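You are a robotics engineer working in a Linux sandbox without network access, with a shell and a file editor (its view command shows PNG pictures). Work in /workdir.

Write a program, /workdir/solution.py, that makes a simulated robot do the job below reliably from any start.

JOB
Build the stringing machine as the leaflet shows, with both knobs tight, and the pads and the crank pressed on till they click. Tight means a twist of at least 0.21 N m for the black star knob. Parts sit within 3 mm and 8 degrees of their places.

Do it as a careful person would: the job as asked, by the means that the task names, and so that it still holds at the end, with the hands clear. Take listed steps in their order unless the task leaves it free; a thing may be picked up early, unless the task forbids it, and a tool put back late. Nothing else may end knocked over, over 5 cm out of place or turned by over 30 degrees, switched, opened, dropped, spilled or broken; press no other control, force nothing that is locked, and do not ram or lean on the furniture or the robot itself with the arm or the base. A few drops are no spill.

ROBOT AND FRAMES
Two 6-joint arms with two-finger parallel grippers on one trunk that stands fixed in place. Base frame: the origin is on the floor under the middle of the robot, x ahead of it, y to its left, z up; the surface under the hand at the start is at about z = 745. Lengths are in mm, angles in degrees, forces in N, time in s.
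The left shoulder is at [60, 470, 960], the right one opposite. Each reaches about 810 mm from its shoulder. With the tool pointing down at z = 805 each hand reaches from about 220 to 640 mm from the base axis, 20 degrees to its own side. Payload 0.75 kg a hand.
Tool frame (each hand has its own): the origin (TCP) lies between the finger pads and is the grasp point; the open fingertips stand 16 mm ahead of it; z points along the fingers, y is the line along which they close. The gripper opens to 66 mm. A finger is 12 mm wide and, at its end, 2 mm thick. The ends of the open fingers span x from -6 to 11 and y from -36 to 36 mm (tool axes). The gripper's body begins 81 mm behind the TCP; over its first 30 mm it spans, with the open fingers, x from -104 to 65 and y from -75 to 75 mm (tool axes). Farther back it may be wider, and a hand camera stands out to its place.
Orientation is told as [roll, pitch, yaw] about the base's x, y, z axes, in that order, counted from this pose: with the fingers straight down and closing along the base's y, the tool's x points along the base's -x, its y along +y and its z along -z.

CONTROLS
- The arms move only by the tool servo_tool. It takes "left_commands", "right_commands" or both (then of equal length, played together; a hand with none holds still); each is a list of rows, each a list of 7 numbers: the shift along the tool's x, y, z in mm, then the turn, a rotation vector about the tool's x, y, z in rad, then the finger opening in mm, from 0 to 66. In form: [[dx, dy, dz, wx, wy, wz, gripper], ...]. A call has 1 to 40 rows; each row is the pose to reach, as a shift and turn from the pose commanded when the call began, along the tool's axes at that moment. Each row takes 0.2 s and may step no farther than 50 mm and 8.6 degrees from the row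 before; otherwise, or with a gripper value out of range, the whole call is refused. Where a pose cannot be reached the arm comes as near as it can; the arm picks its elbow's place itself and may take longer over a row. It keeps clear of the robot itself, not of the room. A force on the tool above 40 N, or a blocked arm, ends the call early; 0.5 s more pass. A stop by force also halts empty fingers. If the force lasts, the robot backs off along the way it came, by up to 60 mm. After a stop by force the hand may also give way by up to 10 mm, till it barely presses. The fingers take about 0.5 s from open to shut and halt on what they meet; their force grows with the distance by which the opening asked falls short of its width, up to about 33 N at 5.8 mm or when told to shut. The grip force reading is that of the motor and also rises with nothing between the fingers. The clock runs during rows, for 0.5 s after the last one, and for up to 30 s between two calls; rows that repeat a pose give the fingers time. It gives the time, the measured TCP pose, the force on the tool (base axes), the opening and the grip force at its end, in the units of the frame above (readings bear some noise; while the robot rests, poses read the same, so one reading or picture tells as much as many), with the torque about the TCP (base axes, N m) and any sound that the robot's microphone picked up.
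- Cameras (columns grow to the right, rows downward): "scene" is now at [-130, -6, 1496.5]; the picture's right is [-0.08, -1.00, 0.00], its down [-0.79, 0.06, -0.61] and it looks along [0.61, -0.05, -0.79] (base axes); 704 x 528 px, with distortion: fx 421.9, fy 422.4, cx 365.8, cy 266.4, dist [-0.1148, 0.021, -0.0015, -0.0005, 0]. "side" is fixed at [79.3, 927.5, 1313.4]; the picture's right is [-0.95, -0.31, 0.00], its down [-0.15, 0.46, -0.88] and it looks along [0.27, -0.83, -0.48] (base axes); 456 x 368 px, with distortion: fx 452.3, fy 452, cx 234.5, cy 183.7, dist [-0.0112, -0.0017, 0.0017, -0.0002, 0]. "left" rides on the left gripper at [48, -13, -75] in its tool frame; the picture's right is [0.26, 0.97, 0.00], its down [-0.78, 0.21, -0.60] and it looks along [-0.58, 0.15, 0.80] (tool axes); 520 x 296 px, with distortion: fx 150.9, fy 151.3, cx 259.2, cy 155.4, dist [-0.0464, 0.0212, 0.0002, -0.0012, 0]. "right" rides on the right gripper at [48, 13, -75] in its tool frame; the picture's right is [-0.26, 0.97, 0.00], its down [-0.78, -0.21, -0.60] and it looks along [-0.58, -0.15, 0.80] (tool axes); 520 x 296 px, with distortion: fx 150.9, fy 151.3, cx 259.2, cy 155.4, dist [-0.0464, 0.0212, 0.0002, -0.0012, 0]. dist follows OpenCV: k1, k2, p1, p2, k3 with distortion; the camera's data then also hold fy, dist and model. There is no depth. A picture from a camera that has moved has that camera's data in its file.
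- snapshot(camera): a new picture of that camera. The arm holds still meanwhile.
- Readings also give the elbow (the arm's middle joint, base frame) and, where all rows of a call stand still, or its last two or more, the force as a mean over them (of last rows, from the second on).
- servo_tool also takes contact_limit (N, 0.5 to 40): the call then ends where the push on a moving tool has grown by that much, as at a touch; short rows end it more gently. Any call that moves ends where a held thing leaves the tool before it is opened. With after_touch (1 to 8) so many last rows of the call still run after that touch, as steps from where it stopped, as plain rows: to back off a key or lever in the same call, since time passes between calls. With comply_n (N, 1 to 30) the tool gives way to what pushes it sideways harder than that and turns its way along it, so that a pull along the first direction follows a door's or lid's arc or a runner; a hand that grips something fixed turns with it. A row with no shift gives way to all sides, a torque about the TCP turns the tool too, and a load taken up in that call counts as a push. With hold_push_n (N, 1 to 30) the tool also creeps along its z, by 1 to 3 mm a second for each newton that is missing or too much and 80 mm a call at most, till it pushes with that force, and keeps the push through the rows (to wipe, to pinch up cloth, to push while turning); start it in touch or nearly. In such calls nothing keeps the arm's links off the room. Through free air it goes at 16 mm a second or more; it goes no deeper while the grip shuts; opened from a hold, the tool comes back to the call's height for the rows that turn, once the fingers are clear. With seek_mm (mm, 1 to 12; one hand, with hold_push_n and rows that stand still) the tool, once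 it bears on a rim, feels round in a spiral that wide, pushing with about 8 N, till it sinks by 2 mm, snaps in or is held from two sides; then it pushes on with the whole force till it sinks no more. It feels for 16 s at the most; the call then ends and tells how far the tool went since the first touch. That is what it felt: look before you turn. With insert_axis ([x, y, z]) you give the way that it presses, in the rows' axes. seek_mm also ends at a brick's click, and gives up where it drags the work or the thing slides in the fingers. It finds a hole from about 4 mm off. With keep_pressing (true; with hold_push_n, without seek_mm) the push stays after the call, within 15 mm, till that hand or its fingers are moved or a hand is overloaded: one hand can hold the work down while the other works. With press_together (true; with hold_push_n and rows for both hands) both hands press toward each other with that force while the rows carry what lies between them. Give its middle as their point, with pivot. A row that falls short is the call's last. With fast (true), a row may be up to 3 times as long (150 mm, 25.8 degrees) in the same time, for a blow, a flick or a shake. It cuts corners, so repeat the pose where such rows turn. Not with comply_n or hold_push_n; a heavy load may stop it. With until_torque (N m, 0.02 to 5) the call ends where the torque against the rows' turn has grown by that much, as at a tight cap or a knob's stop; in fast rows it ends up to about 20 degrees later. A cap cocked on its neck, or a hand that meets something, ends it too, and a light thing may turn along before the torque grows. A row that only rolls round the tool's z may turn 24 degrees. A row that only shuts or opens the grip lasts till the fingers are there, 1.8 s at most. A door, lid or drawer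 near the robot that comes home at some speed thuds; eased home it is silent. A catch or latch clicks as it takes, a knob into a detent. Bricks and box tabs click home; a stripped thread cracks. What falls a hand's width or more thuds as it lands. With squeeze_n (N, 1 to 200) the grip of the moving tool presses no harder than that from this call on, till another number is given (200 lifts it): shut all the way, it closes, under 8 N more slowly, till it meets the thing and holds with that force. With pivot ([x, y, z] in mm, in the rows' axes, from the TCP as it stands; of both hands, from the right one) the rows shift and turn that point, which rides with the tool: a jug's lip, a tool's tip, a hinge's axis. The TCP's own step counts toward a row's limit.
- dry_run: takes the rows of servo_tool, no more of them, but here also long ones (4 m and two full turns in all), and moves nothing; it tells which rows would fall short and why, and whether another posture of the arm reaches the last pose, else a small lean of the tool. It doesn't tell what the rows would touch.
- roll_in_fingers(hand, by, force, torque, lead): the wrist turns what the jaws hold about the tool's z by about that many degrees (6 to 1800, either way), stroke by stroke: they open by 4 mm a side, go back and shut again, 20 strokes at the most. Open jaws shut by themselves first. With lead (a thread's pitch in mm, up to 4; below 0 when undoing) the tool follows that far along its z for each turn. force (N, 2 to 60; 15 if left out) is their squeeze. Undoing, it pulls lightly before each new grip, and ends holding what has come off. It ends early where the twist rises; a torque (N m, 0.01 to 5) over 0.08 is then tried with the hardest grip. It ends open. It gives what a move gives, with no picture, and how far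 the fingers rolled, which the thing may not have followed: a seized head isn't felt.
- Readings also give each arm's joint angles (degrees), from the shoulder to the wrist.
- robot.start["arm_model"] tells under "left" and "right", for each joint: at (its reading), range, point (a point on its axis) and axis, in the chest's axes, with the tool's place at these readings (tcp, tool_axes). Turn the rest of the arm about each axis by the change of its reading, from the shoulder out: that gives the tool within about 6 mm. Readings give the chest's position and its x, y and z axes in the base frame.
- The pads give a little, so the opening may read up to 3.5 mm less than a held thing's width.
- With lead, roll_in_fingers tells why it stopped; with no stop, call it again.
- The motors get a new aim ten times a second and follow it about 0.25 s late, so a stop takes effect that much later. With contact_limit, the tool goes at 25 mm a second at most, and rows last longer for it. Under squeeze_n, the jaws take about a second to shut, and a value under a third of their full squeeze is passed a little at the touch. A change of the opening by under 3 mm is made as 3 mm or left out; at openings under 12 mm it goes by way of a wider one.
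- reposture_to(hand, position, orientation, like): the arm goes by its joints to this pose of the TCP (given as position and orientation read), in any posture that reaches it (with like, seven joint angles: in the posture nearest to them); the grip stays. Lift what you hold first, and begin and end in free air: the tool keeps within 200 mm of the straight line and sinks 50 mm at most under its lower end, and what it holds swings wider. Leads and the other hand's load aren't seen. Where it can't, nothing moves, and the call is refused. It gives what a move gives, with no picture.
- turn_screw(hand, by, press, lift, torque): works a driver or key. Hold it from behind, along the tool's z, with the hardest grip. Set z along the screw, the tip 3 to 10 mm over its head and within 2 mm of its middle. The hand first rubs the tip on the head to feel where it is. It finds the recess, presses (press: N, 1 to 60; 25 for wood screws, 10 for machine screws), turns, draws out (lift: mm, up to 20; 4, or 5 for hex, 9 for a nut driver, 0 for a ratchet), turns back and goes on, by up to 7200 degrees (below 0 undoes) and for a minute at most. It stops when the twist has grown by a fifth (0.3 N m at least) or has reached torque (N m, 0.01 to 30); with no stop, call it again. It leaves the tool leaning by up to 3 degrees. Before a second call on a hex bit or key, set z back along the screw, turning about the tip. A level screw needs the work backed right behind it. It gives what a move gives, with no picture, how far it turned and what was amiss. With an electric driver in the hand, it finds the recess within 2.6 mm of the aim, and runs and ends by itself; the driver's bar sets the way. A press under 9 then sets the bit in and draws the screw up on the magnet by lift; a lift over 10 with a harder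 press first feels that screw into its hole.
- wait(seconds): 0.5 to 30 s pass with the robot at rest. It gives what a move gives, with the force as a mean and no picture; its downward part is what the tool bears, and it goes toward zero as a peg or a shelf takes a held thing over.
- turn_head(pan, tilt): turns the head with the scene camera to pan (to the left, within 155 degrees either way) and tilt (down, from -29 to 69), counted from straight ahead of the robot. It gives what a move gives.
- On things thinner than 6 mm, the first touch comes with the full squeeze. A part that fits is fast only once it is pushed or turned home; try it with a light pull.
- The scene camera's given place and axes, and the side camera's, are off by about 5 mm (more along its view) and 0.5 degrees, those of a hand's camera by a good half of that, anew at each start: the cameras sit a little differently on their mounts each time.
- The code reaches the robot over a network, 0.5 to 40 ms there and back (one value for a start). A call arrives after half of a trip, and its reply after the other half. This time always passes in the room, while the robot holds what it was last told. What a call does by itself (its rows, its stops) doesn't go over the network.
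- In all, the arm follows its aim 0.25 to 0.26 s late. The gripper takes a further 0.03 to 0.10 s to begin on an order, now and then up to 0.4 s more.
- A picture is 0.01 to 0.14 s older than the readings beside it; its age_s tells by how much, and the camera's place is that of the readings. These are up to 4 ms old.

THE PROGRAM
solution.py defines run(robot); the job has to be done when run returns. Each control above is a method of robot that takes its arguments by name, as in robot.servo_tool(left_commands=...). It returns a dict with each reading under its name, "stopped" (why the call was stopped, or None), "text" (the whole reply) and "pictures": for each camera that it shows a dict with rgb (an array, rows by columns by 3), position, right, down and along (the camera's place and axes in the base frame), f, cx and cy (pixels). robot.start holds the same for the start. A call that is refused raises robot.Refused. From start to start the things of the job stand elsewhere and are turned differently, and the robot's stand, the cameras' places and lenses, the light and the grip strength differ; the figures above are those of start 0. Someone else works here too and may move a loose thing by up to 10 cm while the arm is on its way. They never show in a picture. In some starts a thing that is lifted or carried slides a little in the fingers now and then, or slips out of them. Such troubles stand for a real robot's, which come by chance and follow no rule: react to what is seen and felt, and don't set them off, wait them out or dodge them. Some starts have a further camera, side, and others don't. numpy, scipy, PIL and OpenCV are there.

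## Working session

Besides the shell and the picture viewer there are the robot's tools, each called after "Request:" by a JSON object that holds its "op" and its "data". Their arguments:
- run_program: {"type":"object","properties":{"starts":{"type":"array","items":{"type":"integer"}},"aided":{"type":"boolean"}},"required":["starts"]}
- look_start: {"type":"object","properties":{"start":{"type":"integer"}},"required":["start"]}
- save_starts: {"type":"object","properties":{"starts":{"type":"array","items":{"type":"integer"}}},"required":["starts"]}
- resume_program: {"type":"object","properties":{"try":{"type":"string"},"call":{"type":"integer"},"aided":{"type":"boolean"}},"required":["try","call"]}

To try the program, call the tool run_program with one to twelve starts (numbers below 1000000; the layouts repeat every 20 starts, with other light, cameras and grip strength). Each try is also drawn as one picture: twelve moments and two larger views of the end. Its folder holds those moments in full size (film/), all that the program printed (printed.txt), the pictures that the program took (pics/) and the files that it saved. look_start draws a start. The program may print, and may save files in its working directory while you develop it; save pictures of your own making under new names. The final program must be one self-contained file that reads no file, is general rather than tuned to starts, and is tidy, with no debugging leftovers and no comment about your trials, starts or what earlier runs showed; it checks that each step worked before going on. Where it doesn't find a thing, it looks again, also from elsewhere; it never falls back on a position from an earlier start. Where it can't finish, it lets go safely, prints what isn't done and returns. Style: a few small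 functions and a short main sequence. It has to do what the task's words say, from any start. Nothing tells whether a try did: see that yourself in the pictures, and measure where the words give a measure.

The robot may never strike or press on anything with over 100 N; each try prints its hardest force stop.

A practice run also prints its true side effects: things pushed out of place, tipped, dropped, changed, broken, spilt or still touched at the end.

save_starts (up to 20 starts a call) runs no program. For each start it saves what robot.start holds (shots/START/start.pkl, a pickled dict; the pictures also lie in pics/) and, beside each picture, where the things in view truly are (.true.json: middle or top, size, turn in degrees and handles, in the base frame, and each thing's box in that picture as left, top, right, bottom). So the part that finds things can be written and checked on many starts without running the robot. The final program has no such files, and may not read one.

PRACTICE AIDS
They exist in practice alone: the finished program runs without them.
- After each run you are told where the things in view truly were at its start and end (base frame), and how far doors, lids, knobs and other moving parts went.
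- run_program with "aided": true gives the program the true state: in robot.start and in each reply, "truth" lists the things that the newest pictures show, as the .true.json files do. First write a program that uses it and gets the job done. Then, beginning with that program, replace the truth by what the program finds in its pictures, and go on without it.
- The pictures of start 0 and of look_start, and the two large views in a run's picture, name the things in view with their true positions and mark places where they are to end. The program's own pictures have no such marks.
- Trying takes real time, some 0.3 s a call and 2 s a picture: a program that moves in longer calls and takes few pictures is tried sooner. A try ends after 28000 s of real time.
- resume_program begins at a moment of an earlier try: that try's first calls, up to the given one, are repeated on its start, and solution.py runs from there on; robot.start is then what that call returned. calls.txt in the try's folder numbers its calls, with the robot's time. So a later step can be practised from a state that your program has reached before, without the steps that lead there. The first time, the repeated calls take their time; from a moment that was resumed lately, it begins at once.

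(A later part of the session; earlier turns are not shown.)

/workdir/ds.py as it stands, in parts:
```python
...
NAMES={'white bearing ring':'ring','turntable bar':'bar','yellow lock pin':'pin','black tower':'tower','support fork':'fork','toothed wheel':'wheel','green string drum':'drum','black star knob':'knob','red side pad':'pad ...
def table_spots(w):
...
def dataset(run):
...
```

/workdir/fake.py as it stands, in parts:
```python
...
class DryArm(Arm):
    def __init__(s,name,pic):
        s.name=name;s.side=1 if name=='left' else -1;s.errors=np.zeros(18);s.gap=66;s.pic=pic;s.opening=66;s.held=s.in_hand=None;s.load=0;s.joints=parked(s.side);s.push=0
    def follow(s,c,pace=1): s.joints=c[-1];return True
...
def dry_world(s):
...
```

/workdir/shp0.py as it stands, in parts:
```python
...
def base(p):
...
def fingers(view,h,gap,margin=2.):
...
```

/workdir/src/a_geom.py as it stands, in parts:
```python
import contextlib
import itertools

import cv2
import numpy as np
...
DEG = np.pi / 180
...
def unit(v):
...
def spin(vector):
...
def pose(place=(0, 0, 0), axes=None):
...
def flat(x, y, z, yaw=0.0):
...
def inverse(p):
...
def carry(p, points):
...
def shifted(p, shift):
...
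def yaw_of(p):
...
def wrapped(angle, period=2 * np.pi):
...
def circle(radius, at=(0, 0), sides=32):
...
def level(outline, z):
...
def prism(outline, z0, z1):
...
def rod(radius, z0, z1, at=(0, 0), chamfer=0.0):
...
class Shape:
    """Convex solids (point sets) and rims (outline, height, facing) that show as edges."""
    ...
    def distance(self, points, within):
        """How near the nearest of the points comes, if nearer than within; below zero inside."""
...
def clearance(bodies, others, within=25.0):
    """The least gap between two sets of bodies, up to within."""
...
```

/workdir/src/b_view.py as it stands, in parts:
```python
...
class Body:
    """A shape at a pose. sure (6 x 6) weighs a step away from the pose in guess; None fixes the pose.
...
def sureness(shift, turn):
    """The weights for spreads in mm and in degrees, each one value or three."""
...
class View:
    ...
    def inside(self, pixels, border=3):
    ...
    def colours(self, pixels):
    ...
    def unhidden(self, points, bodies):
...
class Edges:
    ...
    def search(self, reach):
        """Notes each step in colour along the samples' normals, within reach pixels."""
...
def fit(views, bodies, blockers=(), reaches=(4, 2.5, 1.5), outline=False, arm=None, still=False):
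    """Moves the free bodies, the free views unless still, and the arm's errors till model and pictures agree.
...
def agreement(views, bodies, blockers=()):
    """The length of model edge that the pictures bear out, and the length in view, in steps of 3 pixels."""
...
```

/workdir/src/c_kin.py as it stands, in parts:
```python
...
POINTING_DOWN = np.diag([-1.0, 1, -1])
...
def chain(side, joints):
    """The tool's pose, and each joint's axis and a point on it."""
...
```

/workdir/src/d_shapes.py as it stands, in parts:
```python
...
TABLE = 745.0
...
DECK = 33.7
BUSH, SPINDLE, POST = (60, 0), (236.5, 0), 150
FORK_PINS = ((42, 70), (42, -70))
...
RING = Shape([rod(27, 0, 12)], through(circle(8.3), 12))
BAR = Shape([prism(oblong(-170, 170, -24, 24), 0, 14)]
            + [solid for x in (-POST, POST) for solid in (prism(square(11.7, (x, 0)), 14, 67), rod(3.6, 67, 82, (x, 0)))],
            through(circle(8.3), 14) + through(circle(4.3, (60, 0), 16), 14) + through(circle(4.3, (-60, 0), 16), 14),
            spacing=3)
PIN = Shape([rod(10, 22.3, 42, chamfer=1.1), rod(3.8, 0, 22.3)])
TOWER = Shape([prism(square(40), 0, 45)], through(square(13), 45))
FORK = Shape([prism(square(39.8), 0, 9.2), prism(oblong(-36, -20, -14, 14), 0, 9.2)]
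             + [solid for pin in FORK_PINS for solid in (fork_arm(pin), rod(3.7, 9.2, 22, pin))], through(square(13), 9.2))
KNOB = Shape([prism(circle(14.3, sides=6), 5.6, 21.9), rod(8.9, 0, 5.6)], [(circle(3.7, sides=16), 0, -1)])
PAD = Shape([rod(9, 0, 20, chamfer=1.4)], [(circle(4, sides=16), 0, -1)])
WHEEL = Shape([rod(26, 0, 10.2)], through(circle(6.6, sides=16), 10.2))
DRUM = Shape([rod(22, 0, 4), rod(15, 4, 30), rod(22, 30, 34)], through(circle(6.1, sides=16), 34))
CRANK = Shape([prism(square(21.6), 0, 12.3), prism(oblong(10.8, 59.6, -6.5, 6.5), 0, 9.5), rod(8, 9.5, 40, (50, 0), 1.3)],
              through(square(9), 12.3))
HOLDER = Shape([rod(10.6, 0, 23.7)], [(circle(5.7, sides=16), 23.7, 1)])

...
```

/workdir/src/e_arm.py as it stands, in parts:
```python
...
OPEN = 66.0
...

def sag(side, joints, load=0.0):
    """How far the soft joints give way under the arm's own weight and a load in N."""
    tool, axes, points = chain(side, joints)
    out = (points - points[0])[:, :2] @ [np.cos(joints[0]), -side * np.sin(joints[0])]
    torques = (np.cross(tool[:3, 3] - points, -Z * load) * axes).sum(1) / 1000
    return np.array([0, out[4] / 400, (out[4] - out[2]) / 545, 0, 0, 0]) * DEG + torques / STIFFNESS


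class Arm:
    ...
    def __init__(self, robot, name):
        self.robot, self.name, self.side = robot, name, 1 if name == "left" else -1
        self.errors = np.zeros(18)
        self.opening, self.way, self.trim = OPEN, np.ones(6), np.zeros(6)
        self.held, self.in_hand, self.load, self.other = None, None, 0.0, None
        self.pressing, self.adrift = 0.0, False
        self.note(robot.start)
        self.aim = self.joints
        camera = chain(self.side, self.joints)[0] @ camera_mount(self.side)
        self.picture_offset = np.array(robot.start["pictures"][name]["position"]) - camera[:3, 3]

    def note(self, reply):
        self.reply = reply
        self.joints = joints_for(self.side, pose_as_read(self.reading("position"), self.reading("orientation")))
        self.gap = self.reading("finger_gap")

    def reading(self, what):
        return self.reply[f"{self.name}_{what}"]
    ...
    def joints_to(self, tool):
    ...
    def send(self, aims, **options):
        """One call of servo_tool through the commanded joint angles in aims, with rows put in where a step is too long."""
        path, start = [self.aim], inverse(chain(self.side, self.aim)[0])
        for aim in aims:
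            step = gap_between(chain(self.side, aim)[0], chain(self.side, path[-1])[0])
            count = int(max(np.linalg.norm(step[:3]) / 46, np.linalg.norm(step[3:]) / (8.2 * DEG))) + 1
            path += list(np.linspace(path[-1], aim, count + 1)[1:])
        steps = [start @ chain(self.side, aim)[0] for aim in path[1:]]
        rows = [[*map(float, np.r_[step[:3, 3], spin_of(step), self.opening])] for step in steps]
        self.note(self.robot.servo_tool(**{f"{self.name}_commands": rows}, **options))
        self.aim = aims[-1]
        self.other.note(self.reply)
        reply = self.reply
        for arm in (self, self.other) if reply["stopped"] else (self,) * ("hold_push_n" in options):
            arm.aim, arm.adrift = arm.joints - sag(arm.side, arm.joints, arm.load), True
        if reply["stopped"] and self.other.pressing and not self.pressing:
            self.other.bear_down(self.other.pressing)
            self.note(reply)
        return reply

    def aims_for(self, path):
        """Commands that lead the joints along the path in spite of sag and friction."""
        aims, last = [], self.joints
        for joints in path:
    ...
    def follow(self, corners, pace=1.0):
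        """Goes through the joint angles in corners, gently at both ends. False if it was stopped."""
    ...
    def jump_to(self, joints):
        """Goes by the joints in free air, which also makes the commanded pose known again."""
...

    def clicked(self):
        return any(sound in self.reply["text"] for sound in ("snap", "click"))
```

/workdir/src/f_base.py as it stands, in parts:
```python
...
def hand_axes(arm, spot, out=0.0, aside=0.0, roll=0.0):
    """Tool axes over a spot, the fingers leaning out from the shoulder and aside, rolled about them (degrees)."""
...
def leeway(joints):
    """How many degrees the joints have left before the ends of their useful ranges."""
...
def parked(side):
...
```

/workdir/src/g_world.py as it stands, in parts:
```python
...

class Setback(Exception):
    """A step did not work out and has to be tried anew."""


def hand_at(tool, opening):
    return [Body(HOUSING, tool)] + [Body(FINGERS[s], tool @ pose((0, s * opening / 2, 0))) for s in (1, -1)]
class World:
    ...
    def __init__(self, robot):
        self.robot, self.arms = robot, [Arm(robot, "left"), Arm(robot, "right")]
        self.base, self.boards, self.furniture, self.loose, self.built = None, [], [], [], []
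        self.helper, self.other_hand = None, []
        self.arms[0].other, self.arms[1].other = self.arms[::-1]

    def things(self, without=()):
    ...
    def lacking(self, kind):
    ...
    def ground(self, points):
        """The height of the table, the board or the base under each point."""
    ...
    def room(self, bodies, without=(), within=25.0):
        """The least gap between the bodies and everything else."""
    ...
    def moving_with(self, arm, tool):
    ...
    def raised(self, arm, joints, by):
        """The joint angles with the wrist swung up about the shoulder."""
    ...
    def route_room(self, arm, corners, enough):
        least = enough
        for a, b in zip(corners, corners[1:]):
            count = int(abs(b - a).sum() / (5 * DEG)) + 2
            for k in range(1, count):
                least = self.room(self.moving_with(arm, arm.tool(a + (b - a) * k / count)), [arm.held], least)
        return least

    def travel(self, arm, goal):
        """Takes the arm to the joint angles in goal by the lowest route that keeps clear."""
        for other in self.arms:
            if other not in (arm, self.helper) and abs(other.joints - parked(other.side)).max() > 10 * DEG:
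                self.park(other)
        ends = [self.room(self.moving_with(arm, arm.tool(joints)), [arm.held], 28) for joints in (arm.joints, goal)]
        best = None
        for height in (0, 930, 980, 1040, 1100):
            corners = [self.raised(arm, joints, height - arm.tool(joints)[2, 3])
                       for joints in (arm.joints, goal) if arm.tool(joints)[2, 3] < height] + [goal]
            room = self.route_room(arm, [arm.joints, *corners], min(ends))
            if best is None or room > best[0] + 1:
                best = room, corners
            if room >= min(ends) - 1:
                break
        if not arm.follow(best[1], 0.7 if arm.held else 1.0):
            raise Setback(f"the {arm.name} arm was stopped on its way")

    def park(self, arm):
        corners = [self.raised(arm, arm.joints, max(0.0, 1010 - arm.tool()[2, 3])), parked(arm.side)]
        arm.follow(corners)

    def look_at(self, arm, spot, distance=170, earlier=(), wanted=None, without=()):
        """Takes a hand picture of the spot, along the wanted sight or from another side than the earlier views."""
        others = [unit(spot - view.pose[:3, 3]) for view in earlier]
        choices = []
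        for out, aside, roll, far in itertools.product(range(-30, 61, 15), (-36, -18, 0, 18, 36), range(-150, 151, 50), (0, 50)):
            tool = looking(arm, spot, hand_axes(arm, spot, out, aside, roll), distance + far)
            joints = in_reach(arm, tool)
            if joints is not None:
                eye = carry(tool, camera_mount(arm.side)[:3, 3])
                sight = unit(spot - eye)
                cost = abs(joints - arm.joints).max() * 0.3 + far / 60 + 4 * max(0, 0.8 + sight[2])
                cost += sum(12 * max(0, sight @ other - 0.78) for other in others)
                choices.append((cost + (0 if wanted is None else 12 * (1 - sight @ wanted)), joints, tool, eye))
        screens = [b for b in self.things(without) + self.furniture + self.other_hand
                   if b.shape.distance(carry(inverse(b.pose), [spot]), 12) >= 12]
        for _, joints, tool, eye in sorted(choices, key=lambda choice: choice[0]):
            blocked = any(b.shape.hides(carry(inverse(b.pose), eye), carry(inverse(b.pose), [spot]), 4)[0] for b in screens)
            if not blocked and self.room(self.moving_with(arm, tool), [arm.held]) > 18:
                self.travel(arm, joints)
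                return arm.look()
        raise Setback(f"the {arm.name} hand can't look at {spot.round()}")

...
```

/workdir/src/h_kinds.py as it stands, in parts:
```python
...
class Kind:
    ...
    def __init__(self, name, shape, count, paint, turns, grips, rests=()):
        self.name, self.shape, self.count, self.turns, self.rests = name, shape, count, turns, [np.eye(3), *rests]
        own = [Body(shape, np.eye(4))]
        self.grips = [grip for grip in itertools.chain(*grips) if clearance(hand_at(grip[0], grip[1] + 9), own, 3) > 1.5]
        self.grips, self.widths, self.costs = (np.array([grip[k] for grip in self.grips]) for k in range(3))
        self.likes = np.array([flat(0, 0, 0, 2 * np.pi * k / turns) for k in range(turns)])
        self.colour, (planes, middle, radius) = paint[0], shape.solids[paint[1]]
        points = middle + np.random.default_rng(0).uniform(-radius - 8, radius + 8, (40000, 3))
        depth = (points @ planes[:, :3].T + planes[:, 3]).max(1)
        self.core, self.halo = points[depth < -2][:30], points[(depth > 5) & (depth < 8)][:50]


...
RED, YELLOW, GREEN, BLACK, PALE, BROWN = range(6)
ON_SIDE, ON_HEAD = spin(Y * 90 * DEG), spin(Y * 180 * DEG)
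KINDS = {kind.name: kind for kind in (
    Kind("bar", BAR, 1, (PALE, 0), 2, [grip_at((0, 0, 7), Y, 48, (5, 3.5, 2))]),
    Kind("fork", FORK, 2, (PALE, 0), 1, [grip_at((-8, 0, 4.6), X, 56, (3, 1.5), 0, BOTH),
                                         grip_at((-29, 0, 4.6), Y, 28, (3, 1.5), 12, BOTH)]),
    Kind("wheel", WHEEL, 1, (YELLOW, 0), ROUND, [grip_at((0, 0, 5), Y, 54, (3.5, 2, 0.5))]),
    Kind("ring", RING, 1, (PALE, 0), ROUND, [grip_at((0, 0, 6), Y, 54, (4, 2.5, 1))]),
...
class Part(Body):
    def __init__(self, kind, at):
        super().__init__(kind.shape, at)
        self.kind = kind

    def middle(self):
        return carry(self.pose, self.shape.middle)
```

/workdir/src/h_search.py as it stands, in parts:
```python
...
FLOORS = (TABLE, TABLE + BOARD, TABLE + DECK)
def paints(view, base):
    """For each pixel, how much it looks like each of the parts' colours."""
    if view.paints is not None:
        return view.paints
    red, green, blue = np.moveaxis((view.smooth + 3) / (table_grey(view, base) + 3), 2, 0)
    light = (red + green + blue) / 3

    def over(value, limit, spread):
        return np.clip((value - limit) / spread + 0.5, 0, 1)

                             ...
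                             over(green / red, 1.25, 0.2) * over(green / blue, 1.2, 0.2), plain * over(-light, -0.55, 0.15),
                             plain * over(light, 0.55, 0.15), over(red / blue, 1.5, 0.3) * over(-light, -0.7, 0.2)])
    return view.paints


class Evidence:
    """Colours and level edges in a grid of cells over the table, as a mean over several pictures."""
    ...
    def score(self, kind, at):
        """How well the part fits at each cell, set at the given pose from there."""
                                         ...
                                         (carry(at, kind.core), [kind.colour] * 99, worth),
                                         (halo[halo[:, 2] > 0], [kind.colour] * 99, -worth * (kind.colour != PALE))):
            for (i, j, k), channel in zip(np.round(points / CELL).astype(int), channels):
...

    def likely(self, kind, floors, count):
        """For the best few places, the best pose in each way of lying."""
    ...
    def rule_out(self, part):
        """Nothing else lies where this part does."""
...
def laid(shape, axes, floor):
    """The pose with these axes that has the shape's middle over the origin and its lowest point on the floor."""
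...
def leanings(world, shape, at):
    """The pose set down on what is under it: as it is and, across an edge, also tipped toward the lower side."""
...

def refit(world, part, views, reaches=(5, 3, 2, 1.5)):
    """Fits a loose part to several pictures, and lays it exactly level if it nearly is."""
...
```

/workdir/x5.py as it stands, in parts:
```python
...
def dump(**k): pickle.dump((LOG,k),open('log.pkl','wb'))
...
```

```bash
cd /workdir; python3 - <<'E'
s=open('/workdir/src/d_shapes.py').read()
s=s.replace("KNOB = Shape([prism(circle(14.3, sides=6), 5.6, 21.9), rod(8.9, 0, 5.6)]","KNOB = Shape([prism(circle(14.2, sides=6), 8, 22), rod(8.7, 0, 8)]")
s=s.replace("HOLDER = Shape([rod(10.6, 0, 23.7)], [(circle(5.7, sides=16), 23.7, 1)])","HOLDER = Shape([rod(11.7, 0, 24)], [(circle(4.3, sides=16), 24, 1)])")
open('/workdir/src/d_shapes.py','w').write(s)
s=open('/workdir/src/h_search.py').read()
s=s[:s.index('def refit')]+'''def refit(world, part, views):
    """Fits a loose part to several pictures, lays it exactly level if it nearly is, and notes its merit."""
    kind, blockers = part.kind, world.things([part]) + world.furniture[:1]
    part.guess, part.sure = part.pose, sureness([6, 6, 4], [10, 10, 15])
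    fit(views, [part], blockers, (5, 3, 2, 1.5), still=True)
    if kind.reversible and part.pose[2, 2] < 0:
        part.pose = part.pose @ pose(2 * part.shape.middle, ON_HEAD)
    axes = part.pose[:3, :3]
    up = max((like[:3, :3] @ rest[2] for rest in kind.rests for like in kind.likes), key=lambda up: up @ axes[2])
    floor = min(FLOORS, key=lambda z: abs(z - carry(part.pose, part.shape.corners)[:, 2].min()))
    even = shifted(laid(part.shape, spin(np.cross(axes @ up, Z)) @ axes, floor), part.middle() * [1, 1, 0])
    part.even = abs(carry(even - part.pose, part.shape.corners)[:, 2]).max() < 2.8
    if part.even:
        part.pose = part.guess = even
        part.sure = sureness([4, 4, 0.05], [0.05, 0.05, 10])
        fit(views, [part], blockers, (2, 1.5), still=True)
    part.sure, part.views, part.merit = None, views, merit(world, part, views)
    return part


def merit(world, part, views):
    """How well the pictures bear the part out, in its edges and its colour; 0 to 1."""
    blockers = world.things([part]) + world.furniture[:1]
    borne, shown = agreement(views, [part], blockers)
    core, shares = carry(part.pose, part.kind.core), [0.5]
    for view in views:
        pixels = view.pixels(core)
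        column, row = pixels[view.inside(pixels) & view.unhidden(core, blockers + view.blockers)].round().astype(int).T
        shares += list(paints(view, world.base)[row, column, part.kind.colour])
    return borne / (shown + 3) * min(1, 0.4 + np.mean(shares))


def improved(world, part, views):
    """The part refitted, also turned by quarters about its thickest piece if that fits better."""
    best, centre = refit(world, Part(part.kind, part.pose), views), pose(part.kind.core.mean(0))
    for _ in range(2 if len(part.kind.rests) > 1 else 0):
        start = best
        for turn in (X, -X, Y, -Y, 2 * X, 2 * Y, Z / 3):
            other = Part(part.kind, start.pose @ centre @ pose(axes=spin(turn * 90 * DEG)) @ inverse(centre))
            best = max(best, refit(world, other, views), key=lambda p: p.merit)
        if best.merit < start.merit + 0.03:
            break
    return best


def best_views(views, spot, count=6):
    views = [view for view in views if view.inside(view.pixels(spot[None]), 8)[0] and view.unhidden(spot[None], view.blockers)[0]]
    return sorted(views, key=lambda view: np.sum((view.pose[:3, 3] - spot) ** 2) ** 1.5
                  / view.focal[0] ** 2 / max(view.pose[2, 3] - spot[2], 1))[:count]


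def has_room(world, part):
    core = carry(part.pose, part.kind.core)
    return all(other.shape.distance(carry(inverse(other.pose), core), 0) > -1.5 for other in world.things())


def find_parts(world, views, spots, floors=FLOORS[:2]):
    """Adds to the loose parts those that are missing and that the views show near the spots."""
    evidence = Evidence(world, views, spots, max(floors) - TABLE + 48)
    for part in world.loose:
        evidence.rule_out(part)
    for kind in filter(world.lacking, KINDS.values()):
        found = []
        for at in evidence.likely(kind, floors, world.lacking(kind) + 2):
            seen = best_views(views, carry(at, kind.shape.middle))
            found += [refit(world, Part(kind, start), seen) for start in leanings(world, kind.shape, at) if seen]
        for part in sorted(found, key=lambda p: -p.merit):
            if world.lacking(kind) and part.merit > 0.3 and has_room(world, part):
                part = part if part.plain() else improved(world, part, part.views)
                if part.merit > 0.42:
                    world.loose.append(part)
                    evidence.rule_out(part)
'''
open('/workdir/src/h_search.py','w').write(s)
s=open('/workdir/src/h_kinds.py').read()
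s=s.replace('''        self.kind = kind

''','''        self.kind, self.views, self.merit, self.even = kind, [], 0.0, True

    def plain(self):
        """Whether it was clearly seen to stand upright."""
        return self.merit > 0.55 and self.even and self.pose[2, 2] > 0.99

''').replace('''        own = [Body(shape, np.eye(4))]''','''        self.reversible = name in ("ring", "tower", "wheel", "drum")
        own = [Body(shape, np.eye(4))]''')
open('/workdir/src/h_kinds.py','w').write(s)
E
cat > t7.py <<'E'
from ds import *
import sys
ims=[]
for s in sys.argv[1:]:
    w,L,T=dataset('023_start'+s);t0=time.time();V=[l['v'] for l in L if l['tag']!='close'];A=[l['v'] for l in L]
    find_parts(w,V,table_spots(w));out='';t1=time.time()
    for p in list(w.loose):
        if p.plain(): continue
        w.loose.remove(p);m0=p.merit;p=improved(w,p,best_views(A,p.middle()))
        m=p.middle();t=min([t for t in T if t[0]==p.kind.name] or [(0,m,0,0)],key=lambda t:np.linalg.norm(m-t[1]));tilt=np.degrees(np.arccos(np.clip(p.pose[2,2],-1,1)))
        out+=' | %s %.2f>%.2f d%d'%(p.kind.name,m0,p.merit,np.linalg.norm(m-t[1]))+(' t%d/%d'%(tilt,t[3]) if tilt>1 or t[3] else '')+'*'*(not p.even)
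        if p.kind.name=='pad':
            q=refit(w,Part(p.kind,p.pose@pose(2*p.shape.middle,ON_HEAD)),p.views);out+=' flip %.2f'%q.merit
            for z,sg in ((0,-1),(20,1)):
                for v in p.views:
                    c=carry(p.pose,[0,0,z]);cs=sg*unit(v.pose[:3,3]-c)@p.pose[:3,2]
                    if cs>.35:
                        g=v.colours(v.pixels(carry(p.pose,level(np.r_[circle(1.5,sides=6),circle(3.5,sides=12),circle(5.3,sides=16)],z))))[:,0];out+=' [%d %.2f %.0f %.2f]'%(z,cs,np.linalg.norm(v.pose[:3,3]-c),np.ptp(np.percentile(g,[10,90]))/g.mean())
        w.loose.append(p)
    print(s,'%.1fs'%(t1-t0),len(w.loose),out)
E
python3 t7.py 20 21 22 29 33 26
```

```text
20 20.5s 17  | knob 0.60>0.61 d3 t91/90*
21 21.9s 17  | fork 0.56>0.56 d4 t4/5* | wheel 0.52>0.52 d2 | ring 0.77>0.77 d3 t14/15* | tower 0.66>0.66 d4 t17/18* | pad 0.70>0.67 d3 t89/90 flip 0.62 [0 0.62 356 0.22] [0 0.37 351 0.26]
22 22.8s 17  | fork 0.66>0.56 d1 | tower 0.77>0.77 d1 t11/12* | crank 0.63>0.54 d1 t89/91* | pad 0.67>0.70 d2 t90/90 flip 0.68 [0 0.36 161 0.28] [0 0.56 365 0.21]
29 21.1s 17  | fork 0.53>0.48 d3 | pin 0.59>0.52 d2 t90/92
33 19.7s 16  | ring 0.79>0.79 d5 t16/17* | tower 0.65>0.65 d4 t13/14* | pad 0.72>0.64 d4 t116/54* flip 0.62 [0 0.48 271 0.52] [0 0.38 288 0.23] [0 0.70 280 0.25]
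26 22.5s 17  | ring 0.73>0.73 d4 t18/18* | crank 0.57>0.59 d6 t103/100* | pad 0.63>0.63 d4 t89/90 flip 0.61 [0 0.47 161 0.32] [0 0.43 287 0.49] [0 0.44 291 0.28] [0 0.48 335 0.26] [0 0.38 961 0.29] | pad 0.70>0.67 d6 t90/90 flip 0.66 [0 0.41 191 0.41] [20 0.45 168 0.69]
```

```bash
cd /workdir; python3 - <<'E'
s=open('/workdir/src/h_search.py').read()
s=s.replace("over(red / blue, 1.5, 0.3) * over(-light, -0.7, 0.2)])","over(red / blue, 1.5, 0.3) * over(green / red, 0.6, 0.1)])")
s=s.replace("-worth * (kind.colour != PALE))","-worth * (worth == 1))")
open('/workdir/src/h_search.py','w').write(s)
E
cat > t8.py <<'E'
from ds import *
S={}
for s in '20 21 22 29 33 26'.split():
    w,L,T=dataset('023_start'+s);V=[l['v'] for l in L if l['tag']!='close'];find_parts(w,V,table_spots(w));S[s]=[(p.kind.name,p.pose,p.even) for p in w.loose]
    p=w.loose[-1];print(s,len(w.loose),p.kind.name,'%.2f'%p.merit,(inverse(w.boards[0].pose)@p.pose)[:3,3],'min merit %.2f'%min(p.merit for p in w.loose))
pickle.dump(S,open('found.pkl','wb'))
E
python3 t8.py
```

```text
20 17 holder 0.72 [-104.61  -63.88    9.  ] min merit 0.58
21 17 holder 0.66 [-104.59  -65.56    9.01] min merit 0.52
22 17 holder 0.73 [-104.43  -65.27    9.  ] min merit 0.60
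29 17 holder 0.65 [-106.55  -65.26    9.  ] min merit 0.53
33 17 holder 0.68 [-105.06  -64.38    9.  ] min merit 0.59
26 17 holder 0.63 [-104.66  -64.38    9.  ] min merit 0.57
```

```bash
cd /workdir; cp -r src src_bak1; cat > src/h_kinds.py <<'E'


# ---------------------------------------------------------------- kinds of parts and where to take them

PAD_MIDDLE = 2.0
FINGER_TIP = 16.0


def grip_at(spot, across, width, depths, cost=0.0, flips=(1,), middle=PAD_MIDDLE):
    """Grips (tool pose in the part's frame, width, cost) that close across a spot, coming from all sides."""
    across = np.array(across, float)
    for flip, angle, (rank, depth) in itertools.product(flips, range(0, 360, 10), enumerate(depths)):
        along = spin(across * angle * DEG) @ -Z
        axes = np.array([np.cross(across * flip, along), across * flip, along]).T
        yield pose(spot - axes @ [middle, 0, FINGER_TIP - depth], axes), width, cost + 0.7 * rank


class Grips:
    """Those of the grips that leave the hand clear of the shape."""

    def __init__(self, shape, *grips):
        own = [Body(shape, np.eye(4))]
        grips = [grip for grip in itertools.chain(*grips) if clearance(hand_at(grip[0], grip[1] + 9), own, 3) > 1.5]
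        self.poses, self.widths, self.costs = (np.array([grip[k] for grip in grips]) for k in range(3))


class Kind:
    """turns is how many times the part looks the same in a full turn; rests are the other ways that it can lie.

    paint gives its colour and the number of the solid that has it.
    """

    def __init__(self, name, shape, count, paint, turns, grips, rests=()):
        self.name, self.shape, self.count, self.turns, self.rests = name, shape, count, turns, [np.eye(3), *rests]
        self.grips = Grips(shape, *grips)
        self.reversible = name in ("ring", "tower", "wheel", "drum")
        self.likes = np.array([flat(0, 0, 0, 2 * np.pi * k / turns) for k in range(turns)])
        self.colour, (planes, middle, radius) = paint[0], shape.solids[paint[1]]
        points = middle + np.random.default_rng(0).uniform(-radius - 8, radius + 8, (40000, 3))
        depth = (points @ planes[:, :3].T + planes[:, 3]).max(1)
        self.core, self.halo = points[depth < -2][:30], points[(depth > 5) & (depth < 8)][:50]


ROUND, BOTH = 24, (1, -1)
RED, YELLOW, GREEN, BLACK, PALE, BROWN = range(6)
ON_SIDE, ON_HEAD = spin(Y * 90 * DEG), spin(Y * 180 * DEG)
KINDS = {kind.name: kind for kind in (
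    Kind("bar", BAR, 1, (PALE, 0), 2, [grip_at((0, 0, 7), Y, 48, (5, 3.5, 2))]),
    Kind("fork", FORK, 2, (PALE, 0), 1, [grip_at((-8, 0, 4.6), X, 56, (3, 1.5), 0, BOTH),
                                         grip_at((-29, 0, 4.6), Y, 28, (3, 1.5), 12, BOTH)]),
    Kind("wheel", WHEEL, 1, (YELLOW, 0), ROUND, [grip_at((0, 0, 5), Y, 55, (3.5, 2, 0.5))]),
    Kind("ring", RING, 1, (PALE, 0), ROUND, [grip_at((0, 0, 6), Y, 54, (4, 2.5, 1))]),
    Kind("tower", TOWER, 2, (BLACK, 0), 4, [grip_at((0, 0, 27), Y, 40, (12, 8))], [ON_SIDE]),
    Kind("drum", DRUM, 1, (GREEN, 1), ROUND, [grip_at((0, 0, 17), Y, 44, (15, 12))], [ON_SIDE]),
    Kind("crank", CRANK, 1, (BLACK, 2), 1,
         [grip_at((0, 0, 6), Y, 22, (4, 2.5), 0, BOTH), grip_at((50, 0, 26), X, 16, (7, 5, 3), 30, BOTH),
          grip_at((50, 0, 26), Y, 16, (7,), 30, BOTH)], [spin(X * 90 * DEG), spin(X * -90 * DEG)]),
    Kind("knob", KNOB, 2, (BLACK, 0), 6, [grip_at((0, 0, 15), Y, 28, (9, 6)), grip_at((0, 0, 15), X, 32, (9, 6), 6)],
         [ON_SIDE @ spin(Z * 90 * DEG), ON_HEAD]),
    Kind("pin", PIN, 1, (YELLOW, 0), ROUND, [grip_at((0, 0, 32), Y, 20, (9, 7, 4))], [ON_SIDE, ON_HEAD]),
    Kind("pad", PAD, 4, (RED, 0), ROUND, [grip_at((0, 0, 11), Y, 18, (7, 5, 3))], [ON_SIDE, ON_HEAD]),
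    Kind("holder", HOLDER, 1, (BROWN, 0), ROUND, []))}


class Part(Body):
    def __init__(self, kind, at):
        super().__init__(kind.shape, at)
        self.kind, self.views, self.merit, self.even = kind, [], 0.0, True

    def plain(self):
        """Whether it was clearly seen to stand upright."""
        return self.merit > 0.55 and self.even and self.pose[2, 2] > 0.99

    def middle(self):
        return carry(self.pose, self.shape.middle)
E
cat > src/i_plan.py <<'E'


# ---------------------------------------------------------------- choosing grips

HAND_CORNERS = np.vstack([carry(body.pose, body.shape.corners) for body in hand_at(np.eye(4), 50)])
HAND_CORNERS = HAND_CORNERS[ConvexHull(HAND_CORNERS).vertices]


def backed_off(tool, by):
    """The tool raised within the plane of its fingers."""
    return shifted(tool, by * unit(Z - tool[2, 1] * tool[:3, 1]))


def strain(joints):
    """A cost for postures near the joints' ends or with the arm stretched."""
    spare = leeway(joints)
    cost = np.maximum(0, 1 - spare / 20) ** 2 * 8 + np.maximum(0, 55 - joints[..., 2] / DEG) / 8 + abs(joints[..., 5]) / 3
    return np.where(spare > 0, cost, np.inf)


class Station:
    """A place for a part in its equally good poses, and the cost of each arm's each grip there.

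    The costs first count the arm's posture only; check adds what the things nearby take of the room.
    """

    def __init__(self, world, part, at, rise, taking, side=0, grips=None):
        self.world, self.part, self.taking, self.grips = world, part, taking, grips or part.kind.grips
        self.poses = at @ part.kind.likes
        self.tools = self.poses[:, None] @ self.grips.poses
        lean = np.degrees(np.arccos(np.clip(-self.tools[..., 2, 2], -1, 1)))
        lowest = (self.tools[..., 2, :3] @ HAND_CORNERS.T).min(-1) + self.tools[..., 2, 3]
        fair = (lean < 72) & (lowest > TABLE + 0.8) & (abs(self.tools[..., 2, 1]) < 0.6)
        self.costs, self.openings = np.full((2, *lean.shape), np.inf), {}
        for costs, arm in zip(self.costs, world.arms):
            if arm.side * side >= 0:
                low, high = (strain(arm.joints_to(self.tools[fair] + pose(Z * up) - np.eye(4))) for up in (0, rise))
                costs[fair] = np.maximum(low, high) + (lean[fair] / 22) ** 2

    def check(self, index):
        """Finds the best opening for one arm, pose and grip, and charges for a lack of room."""
        world, tool, best = self.world, self.tools[index[1:]], (np.inf, None)
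        own, others = [Body(self.part.shape, self.poses[index[1]])], [b for b in world.loose if b is not self.part]
        for extra, charge in ((18, 0), (12, 1), (7, 4)) if self.taking else ((9, 0),):
            opening = min(self.grips.widths[index[2]] + extra, OPEN)
            housing, *fingers = hand_at(tool, opening)
            wide = world.room([housing], [self.part], 16)
            flanks = [finger for up in (3, 12, 24) for finger in hand_at(backed_off(tool, up), opening)[1:]]
            beside = world.room(flanks, [self.part], 3.8) if wide > 4 else 0
            if beside > 1.5 and world.room(fingers, [self.part], 1) > 0.6 and clearance(flanks, own, 2) > 1:
                around = clearance(fingers, others, 8)
                best = min(best, (charge + (16 - wide) ** 2 / 20 + (3.8 - beside) * 3 + (8 - around) ** 2 / 8, opening))
            if wide <= 4 or best[0] <= charge + 1:
                break
        self.costs[index] += best[0]
        self.openings[index] = best[1]

    def choice(self, arm, grip):
        return arm, int(self.costs[arm, :, grip].argmin()), grip

    def best(self):
        """The cheapest arm, pose and grip."""
        while np.isfinite(self.costs.min()):
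            index = tuple(map(int, np.unravel_index(self.costs.argmin(), self.costs.shape)))
            if index in self.openings:
                return index
            self.check(index)
        raise Setback(f"no hand can get at the {self.part.kind.name}")


def free_spots(world, part, near):
    """Level places with room round them: the nearest to the given spot and a few more, spread out."""
    spots = table_spots(world, 25)
    local = carry(inverse(world.base.pose), spots)
    spots = spots[(local[:, 0] > -400) & (local[:, 0] < 520) & (local[:, 1] < 130) & (spots[:, 0] > 250)]
    rim = level(circle(min(part.shape.radius, 90) + 12, sides=12), 0)
    spots = np.array([np.r_[spot[:2], world.ground(spot + rim)[0]] for spot in spots if not np.ptp(world.ground(spot + rim))])
    things = np.vstack([carry(b.pose, b.shape.points) for b in world.things([part, *world.boards]) + world.furniture])
    gaps = cKDTree(things[:, :2]).query(spots[:, :2])[0] - part.shape.radius
    chosen = []
    for k in np.argsort(np.linalg.norm(spots - near, axis=1) / 8 - np.minimum(gaps, 70)):
        if gaps[k] > 12 and len(chosen) < 7 and all(np.linalg.norm(spots[k] - other) > 70 + 15 * len(chosen) for other in chosen):
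            chosen.append(spots[k])
    return chosen


def stops_for(world, part, near):
    """Stations where the part can be set down and taken anew."""
    kind, stops = part.kind, []
    for spot, rest in itertools.product(free_spots(world, part, near), kind.rests[kind.name == "pin":]):
        period = 360 // kind.turns if abs(rest[2, 2]) > 0.9 else 360
        for yaw in range(0, period, 30):
            at = shifted(laid(kind.shape, spin(Z * yaw * DEG) @ rest, 0), spot)
            if kind.shape.radius < 90 or world.room([Body(kind.shape, shifted(at, Z * 12))], [part], 10) > 9:
                stops.append(Station(world, part, at, 55, True))
    return stops


def best_chain(source, goal, stops):
    """The cost and the cheapest legs (from, to, arm, grip) that take a part to its goal, set down at stops on the way."""
    costs = source.grips.costs
    least = {station: station.costs.min(1) for station in (source, goal, *stops)}
    while True:
        ahead = [(least[goal] + costs, None)]
        table = np.array([least[stop] for stop in stops])
        for _ in range(2 if stops else 0):
            onward = table + (table + ahead[-1][0]).min((1, 2), keepdims=True) + 8
            ahead.append((onward.min(0) + costs / 4, onward.argmin(0)))
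        totals = [(least[source] + cost).min() for cost, _ in ahead]
        if np.isinf(min(totals)):
            return np.inf, []
        legs, here = [], source
        for cost, via in ahead[int(np.argmin(totals))::-1]:
            arm, grip = np.unravel_index((least[here] + cost).argmin(), cost.shape)
            legs.append((here, goal if via is None else stops[via[arm, grip]], int(arm), int(grip)))
            here = legs[-1][1]
        unchecked = [(station, station.choice(*leg[2:])) for leg in legs for station in leg[:2]
                     if station.choice(*leg[2:]) not in station.openings]
        if not unchecked:
            return min(totals), legs
        station, index = unchecked[0]
        station.check(index)
        least[station] = station.costs.min(1)


def next_leg(world, part, goal):
    """The first leg of the part's way to its goal, and the cost of the whole way."""
    source = Station(world, part, part.pose, 60, True)
    cost, legs = best_chain(source, goal, [])
    if cost > 18:
        cost, legs = best_chain(source, goal, stops_for(world, part, part.middle()))
    return cost, legs


def poke_at(world, arm, spot, keep_off=()):
    """The cost and the tool pose that set the shut fingertips on the spot, well away from the bodies in keep_off."""
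    choices, best = [], (np.inf, None)
    for out, aside, roll in itertools.product(range(-8, 66, 8), range(-45, 46, 15), range(-150, 151, 30)):
        axes = hand_axes(arm, spot, out, aside, roll)
        tips = np.array([[x, y, FINGER_TIP] for x in (1, 10.5) for y in (2, -2)]) @ axes.T
        tool = pose(spot - tips[tips[:, 2] < tips[:, 2].min() + 1].mean(0), axes)
        cost = strain(arm.joints_to(np.array([tool, shifted(tool, Z * 50)]))).max()
        choices.append((cost + (np.arccos(-axes[2, 2]) / (25 * DEG)) ** 2, tool))
    for cost, tool in sorted(choices, key=lambda choice: choice[0]):
        if cost >= best[0]:
            break
        housing, *fingers = hand_at(shifted(tool, Z * 8), 0)
        wide = world.room([housing], within=25)
        if wide > 12 and world.room(fingers, within=6) > 4:
            apart = clearance([housing, *fingers], keep_off, 60)
            cost += (25 - wide) ** 2 / 40 + (60 - apart) ** 2 / 200
            if apart > 20 and cost < best[0]:
                best = cost, tool
    return best


class Strokes:
    """A way for a hand to turn a knob clockwise round its stud, through span degrees at a time."""

    STEP, SPARE = 7.5, 22.5

    def __init__(self, seat, lean, span):
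        axes = spin(Y * lean * DEG) @ POINTING_DOWN
        self.seat, self.span = seat, span
        self.grip = pose(Z * 15 - axes @ [0, 0, FINGER_TIP - 10], axes)

    def tool(self, angle, height=0.0):
        return self.seat @ flat(0, 0, height, -angle * DEG) @ self.grip

    def arc(self, start, end, height=0.0):
        count = int(np.ceil(abs(end - start) / self.STEP))
        return np.array([self.tool(angle, height) for angle in np.linspace(start, end, count + 1)])

    def angle(self, tool):
        turn = -yaw_of(inverse(self.seat) @ tool @ inverse(self.grip)) / DEG
        return self.span / 2 + wrapped(turn - self.span / 2, 360)

    def swept(self):
        return [body for tool in (*self.arc(0, self.span + self.SPARE, 4)[::3], self.tool(0, 55)) for body in hand_at(tool, 50)]


def plan_strokes(world, arm, seat, knob=None):
    """The best strokes for a knob at its seat that leave the other hand room to hold the bar."""
    choices = []
    for span, lean, start in itertools.product((180, 120, 60), range(-48, 49, 8), range(0, 360, 10)):
        strokes = Strokes(seat @ flat(0, 0, 0, start * DEG), lean, span)
        joints = arm.joints_to(np.array([strokes.tool(0, 55), *strokes.arc(0, span + strokes.SPARE, 4)]))
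        if abs(np.diff(joints[1:], axis=0)).max() < 16 * DEG:
            choices.append((strain(joints).max() + (lean / 14) ** 2 + 600 / span, strokes))
    best = (np.inf, None)
    for cost, strokes in sorted(choices, key=lambda choice: choice[0])[:40]:
        if cost + 4 < best[0] and world.room(strokes.swept(), [knob], 4) > 3:
            cost += poke_at(world, arm.other, holding_spot(world, arm), strokes.swept())[0]
            best = min(best, (cost, strokes), key=lambda choice: choice[0])
    if best[1] is None:
        raise Setback("no way to turn the knob was found")
    return best[1]


def holding_spot(world, worker):
    """Where to hold the bar down so that it doesn't tip while the worker presses on its end."""
    toward_pin = worker.side * world.base.pose[1, 0] > 0
    return carry(world.base.pose, [-22, 0, DECK + 26] if toward_pin else [*BUSH, DECK + 45.7])
E
python3 - <<'E'
s=open('/workdir/src/g_world.py').read()
s=s.replace('''        self.helper, self.other_hand = None, []
''','''        self.other_hand, self.last_seen = [], None
''')
s=s.replace('''        for other in self.arms:
            if other not in (arm, self.helper) and abs(other.joints - parked(other.side)).max() > 10 * DEG:
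                self.park(other)
''','''        if not (arm.other.held or arm.other.pressing):
            self.park(arm.other)
        if arm.adrift:
            arm.jump_to(arm.joints)
''')
s=s.replace("for height in (0, 930, 980, 1040, 1100):","for height in (0, 930, 980, 1040, 1100, 1170):")
s=s.replace('''        if not arm.follow(best[1], 0.7''','''        if best[0] < min(*ends, 5) - 2:
            raise Setback(f"the {arm.name} arm has no clear way")
        if not arm.follow(best[1], 0.7''')
s=s.replace('''        corners = [self.raised(arm, arm.joints, max(0.0, 1010 - arm.tool()[2, 3])), parked(arm.side)]
        arm.follow(corners)
''','''        if abs(arm.joints - parked(arm.side)).max() > 10 * DEG:
            if arm.adrift:
                arm.jump_to(arm.joints)
            arm.follow([self.raised(arm, arm.joints, max(0.0, 1010 - arm.tool()[2, 3])), parked(arm.side)])
''')
s=s.replace('''class Setback(Exception):
    """A step did not work out and has to be tried anew."""


''','')
s=s.replace("[arm.held], least)","(), least)").replace("[arm.held], 28)","(), 28)").replace("self.room(self.moving_with(arm, tool), [arm.held])","self.room(self.moving_with(arm, tool))")
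s+='''

def table_spots(world, spacing=50):
    """Spots over the boards and the table round them, where parts may lie."""
    spots = carry(world.base.pose, [(x, y, 15) for x in range(-440, 580, spacing) for y in range(-270, 200, spacing)
                                    if x < -165 or x > 275 or y < -70])
    return spots[spots[:, 0] > world.furniture[0].pose[0, 3] + 205]
'''
open('/workdir/src/g_world.py','w').write(s)
s=open('/workdir/src/e_arm.py').read()
s=s.replace('''def sag(''','''class Setback(Exception):
    """A step did not work out and has to be tried anew."""


def sag(''',1)
s=s.replace('''self.held, self.in_hand, self.load, self.other = None, None, 0.0, None
        self.pressing, self.adrift = 0.0, False''','''self.held, self.in_hand, self.width, self.load, self.other = None, None, 0.0, 0.0, None
        self.pressing, self.adrift, self.clicked = 0.0, False, False''')
s=s.replace('''        self.gap = self.reading("finger_gap")
''','''        self.gap = self.reading("finger_gap")
        self.clicked |= bool(re.search("heard:.*(snap|click)", reply["text"]))
''')
s=s[:s.index('    def clicked(self)')].rstrip()+'\n'
s=s.replace('''            self.note(reply)
        return reply
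''','''            self.note(reply)
        if self.held and self.gap < self.width - 6:
            name, self.held, self.load = self.held.kind.name, None, 0.0
            raise Setback(f"the {name} slipped out of the {self.name} hand")
        return reply
''')
open('/workdir/src/e_arm.py','w').write(s)
s=open('/workdir/src/a_geom.py').read()
s=s.replace('import itertools\n','import itertools\nimport re\n')
open('/workdir/src/a_geom.py','w').write(s)
E
cat > src/j_steps.py <<'E'


# ---------------------------------------------------------------- the leaflet


class Step:
    """A part's place on the base or on an earlier step's part.

    entries are the heights over its seat at which it meets a tip or a shoulder; play is how far it can turn there.
    """

    def __init__(self, kind, on, at, entries, play=0.5):
        self.kind, self.on, self.at, self.entries, self.play = KINDS[kind], on, at, entries, play
        self.part, self.fast, self.done = None, kind not in ("knob", "pad", "crank"), False

    def parent(self, world):
        return self.on.part if self.on else world.base

    def seat(self, world):
        return self.parent(world).pose @ self.at

    def side(self, world):
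        """The side of the arm that has to do it while the other holds the bar down; 0 if that needs no holding."""
        return np.sign(self.seat(world)[1, 3] - world.base.pose[1, 3]) if self.on else 0


def leaflet():
    bar = Step("bar", None, flat(0, 0, DECK + 12), (24,), 1.5)
    forks = [Step("fork", bar, flat(x, 0, 59, np.pi * (x > 0)), (23, 8), 3) for x in (-POST, POST)]
    return [Step("ring", None, flat(0, 0, DECK), (36,)), bar, Step("pin", None, flat(*BUSH, DECK + 3.7), (22, 8.3)),
            *(Step("tower", bar, flat(x, 0, 14), (68, 53), 3) for x in (-POST, POST)), *forks,
            *(Step("knob", bar, flat(x, 0, 68.2), (14,), 8) for x in (-POST, POST)),
            *(Step("pad", fork, flat(*pin, 9.2), (13,)) for fork in forks[::-1] for pin in FORK_PINS),
            Step("wheel", None, flat(*SPINDLE, DECK + 46), (54, 43.5)),
            Step("drum", None, flat(*SPINDLE, DECK + 56.2), (44, 33)),
            Step("crank", None, flat(*SPINDLE, DECK + 90), (10,), 3)]
E
cat > t10.py <<'E'
from ds import *
import sys
def truth_parts(w,T):
    out=[]
    for t in T:
        if t['name'] not in NAMES: continue
        k=KINDS[NAMES[t['name']]];c=np.array(t['centre'],float)
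        if any(p.kind is k and np.linalg.norm(p.middle()-c)<5 for p in out): continue
        R=spin(Z*t['yaw']*DEG)
        if t['tilt']>45: R=R@(k.rests[1] if k.name=='crank' else spin(Z*np.pi/2)@k.rests[1])
        p=Part(k,laid(k.shape,R,0));p.pose=shifted(p.pose,c*[1,1,0]);L=leanings(w,k.shape,p.pose);p.pose=min(L[:3],key=lambda a:abs(carry(a,k.shape.middle)[2]-c[2]));out.append(p)
    return out+[Part(KINDS['holder'],w.boards[0].pose@flat(-105,-65,9))]
def lean(t): return int(np.degrees(np.arccos(np.clip(-t[2,2],-1,1))))
if __name__=='__main__':
 for s in map(int,sys.argv[1:]):
    w,T=dry_world(s);w.loose=truth_parts(w,T);o='';t0=time.time()
    for st in leaflet():
        seat=st.seat(w);side=st.side(w)
        if st.kind.name=='knob':
            try: k=plan_strokes(w,w.arms[int(side<0)],seat);o+=' [%d,%d]'%(k.span,lean(k.grip));seat=k.seat
            except Setback: o+=' [NOSTROKE]'
        part=min((p for p in w.loose if p.kind is st.kind),key=lambda p:np.linalg.norm(p.middle()-seat[:3,3]))
        goal=Station(w,part,seat,st.entries[0]+30,False,side);cost,legs=next_leg(w,part,goal)
        o+=' %s%s'%(st.kind.name[:3],'%.0f'%cost)
        if cost>12: o+='('+','.join('%s%d>%d'%('LR'[a],lean(f.tools[f.choice(a,g)[1:]]),lean(t.tools[t.choice(a,g)[1:]])) for f,t,a,g in legs)+')'
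        w.loose.remove(part)
        if side and legs:
            _,t,a,g=legs[-1];tool=t.tools[t.choice(a,g)[1:]];c,pk=poke_at(w,w.arms[1-a],holding_spot(w,w.arms[a]),[b for up in (0,50,100) for b in hand_at(shifted(tool,Z*up),66)])
            if c>8:o+='h%.0f'%c
        part.pose=seat;st.part=part;w.built.append(part)
    print(s,'%.0fs'%(time.time()-t0),o,flush=True)
E
sed -i '/^def table_spots/,+2d' ds.py; sed -i 's/s.push=0/s.pressing=0;s.adrift=False/' fake.py
(python3 t10.py 0 1 2 3 4 5 6 7 8 9 > o1.txt 2>&1 &  python3 t10.py 10 11 12 13 14 15 16 17 18 19 > o2.txt 2>&1; wait); cat o1.txt o2.txt
```

```text
0 11s  rin1 bar3 pin3 tow1 tow0 for1 for1 [180,0] kno26(L10>10,L39>49) [180,0] kno0 pad1 pad10 pad0 pad10 whe0 dru0 cra1
1 6s  rin3 bar6 pin6 tow0 tow1 for3 for4 [180,0] kno0 [120,7] kno1 pad9h9 pad14(L10>10,R30>30) pad12 pad20(R9>9,L39>50) whe0 dru0 cra1
2 13s  rin4 bar8 pin7 tow1 tow1 for2 for3 [180,0] kno0 [120,7] kno1 pad0h9 pad13(L10>10,R30>30) pad2 pad19(R39>50,L0>0) whe0 dru0 cra25(R39>50,R0>0)
3 18s  rin1 bar1 pin3 tow0 tow6 for1 for17(R10>10,R30>30) [180,0] kno1h10 [60,32] kno5 pad11 pad13(R40>40) pad1hinf pad9hinf whe2 dru2 cra32(R39>50,R10>9)
4 10s  rin10 bar12(R19>20) pin30(L50>40,R40>49) tow18(L50>49) tow1hinf forinf() for15(R29>29,R0>0)hinf [NOSTROKE] kno8 [NOSTROKE] kno1hinf pad0hinf pad5hinf pad47(L50>39,L30>59) pad7 whe0 dru1 cra26(R39>50,R0>0)
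5 24s  rin8 bar1 pin15(L50>49) tow1 tow0 for2 for0 [180,0] kno1 [180,0] kno0 pad15(R30>30) pad1h18 pad3 pad9 whe0 dru0 cra33(R47>59,R0>0)
6 15s  rin3 bar6 pin6 tow0 tow1 for1 for1 [180,0] kno0 [120,7] kno1 pad0h9 pad12 pad11 pad18(R40>50,L0>0) whe0 dru0 cra42(R9>10,R39>50,R0>0)
7 5s  rin2 bar2 pin3 tow0 tow2 for0 for2 [180,0] kno1 [120,15] kno1 padinf() pad12(R30>60) pad1 pad0 whe0 dru0 cra25(R39>50,R0>0)
8 8s  rin2 bar2 pin2 tow0 tow1 for6 for1 [180,0] kno2 [180,0] kno1 pad1 pad13(L0>0,R19>20) pad0 pad28(R30>29,L20>70) whe0 dru0 cra25(R39>50,R0>0)
9 6s  rin1 bar2 pin12 tow1 tow2 for1 for3 [180,0] kno1 [120,15] kno1 pad1 pad14(L10>10,R30>29) pad1 pad9 whe0 dru0 cra1
10 32s  rin3 bar7 pin7 tow0 tow0 for2 for1 [180,0] kno1 [180,0] kno0 pad1hinf pad22(L0>0,R30>59) pad2 pad10 whe0 dru0 cra25(R39>50,R0>0)
11 10s  rin3 bar6 pin5 tow0 tow5 for14(L19>19,L0>0) for5 [180,0] kno1 [60,24] kno3 pad13(R30>59) pad21(L0>0,R40>39) pad2hinf pad10hinf whe1 dru1 cra2
12 30s  rin6 bar5 pin11 tow1 tow0 for9 for1 [180,0] kno1 [180,0] kno0 pad0h13 pad10 pad3 pad9 whe0 dru0 cra25(R39>50,R0>0)
13 22s  rin4 bar14(R10>10) pin9 tow3 tow0 for2 for1 [180,0] kno0 [180,0] kno0 pad11 pad10 pad2 pad10 whe0 dru0 cra1
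14 25s  rin11 bar2 pin19(L50>49) tow2 tow0 for2 for2h9 [120,15] kno1 [180,7] kno0h10 pad13(R40>40)h8 pad11h10 pad14(R10>10,L30>29) pad11 whe0 dru0 cra42(R0>0,R39>50,R0>0)
15 14s  rin0 bar1 pin2 tow0 tow5 for6 for4 [180,0] kno0 [60,24] kno3 pad13(R20>69) pad20(L0>0,R40>39) pad19(L10>10,L39>49)hinf pad21(R0>0,L39>49)hinf whe1 dru1 cra26(R39>50,R10>9)
16 30s  rin3 bar7 pin6 tow0 tow0 for1 for1 [180,0] kno0 [180,0] kno0 pad13(R30>59) pad10 pad1 pad22(R39>50,L0>0) whe0 dru0 cra25(R39>50,R0>0)
17 8s  rin3 bar6 pin6 tow1 tow1 for3 for1 [180,0] kno0 [180,0] kno0 pad19(R10>10,R39>49) pad11 pad2 pad10 whe0 dru0 cra1
18 7s  rin3 bar4 pin5 tow1 tow1 for8 for1 [180,0] kno0 [180,0] kno1 pad1 pad11 pad2 pad10 whe0 dru0 cra1
19 19s  rin4 bar6 pin9 tow0 tow0 for1 for0 [180,0] kno0 [180,0] kno0 pad0hinf pad10 pad20(L10>10,L39>50) pad10 whe0 dru0 cra29(R39>50,R0>0)
```

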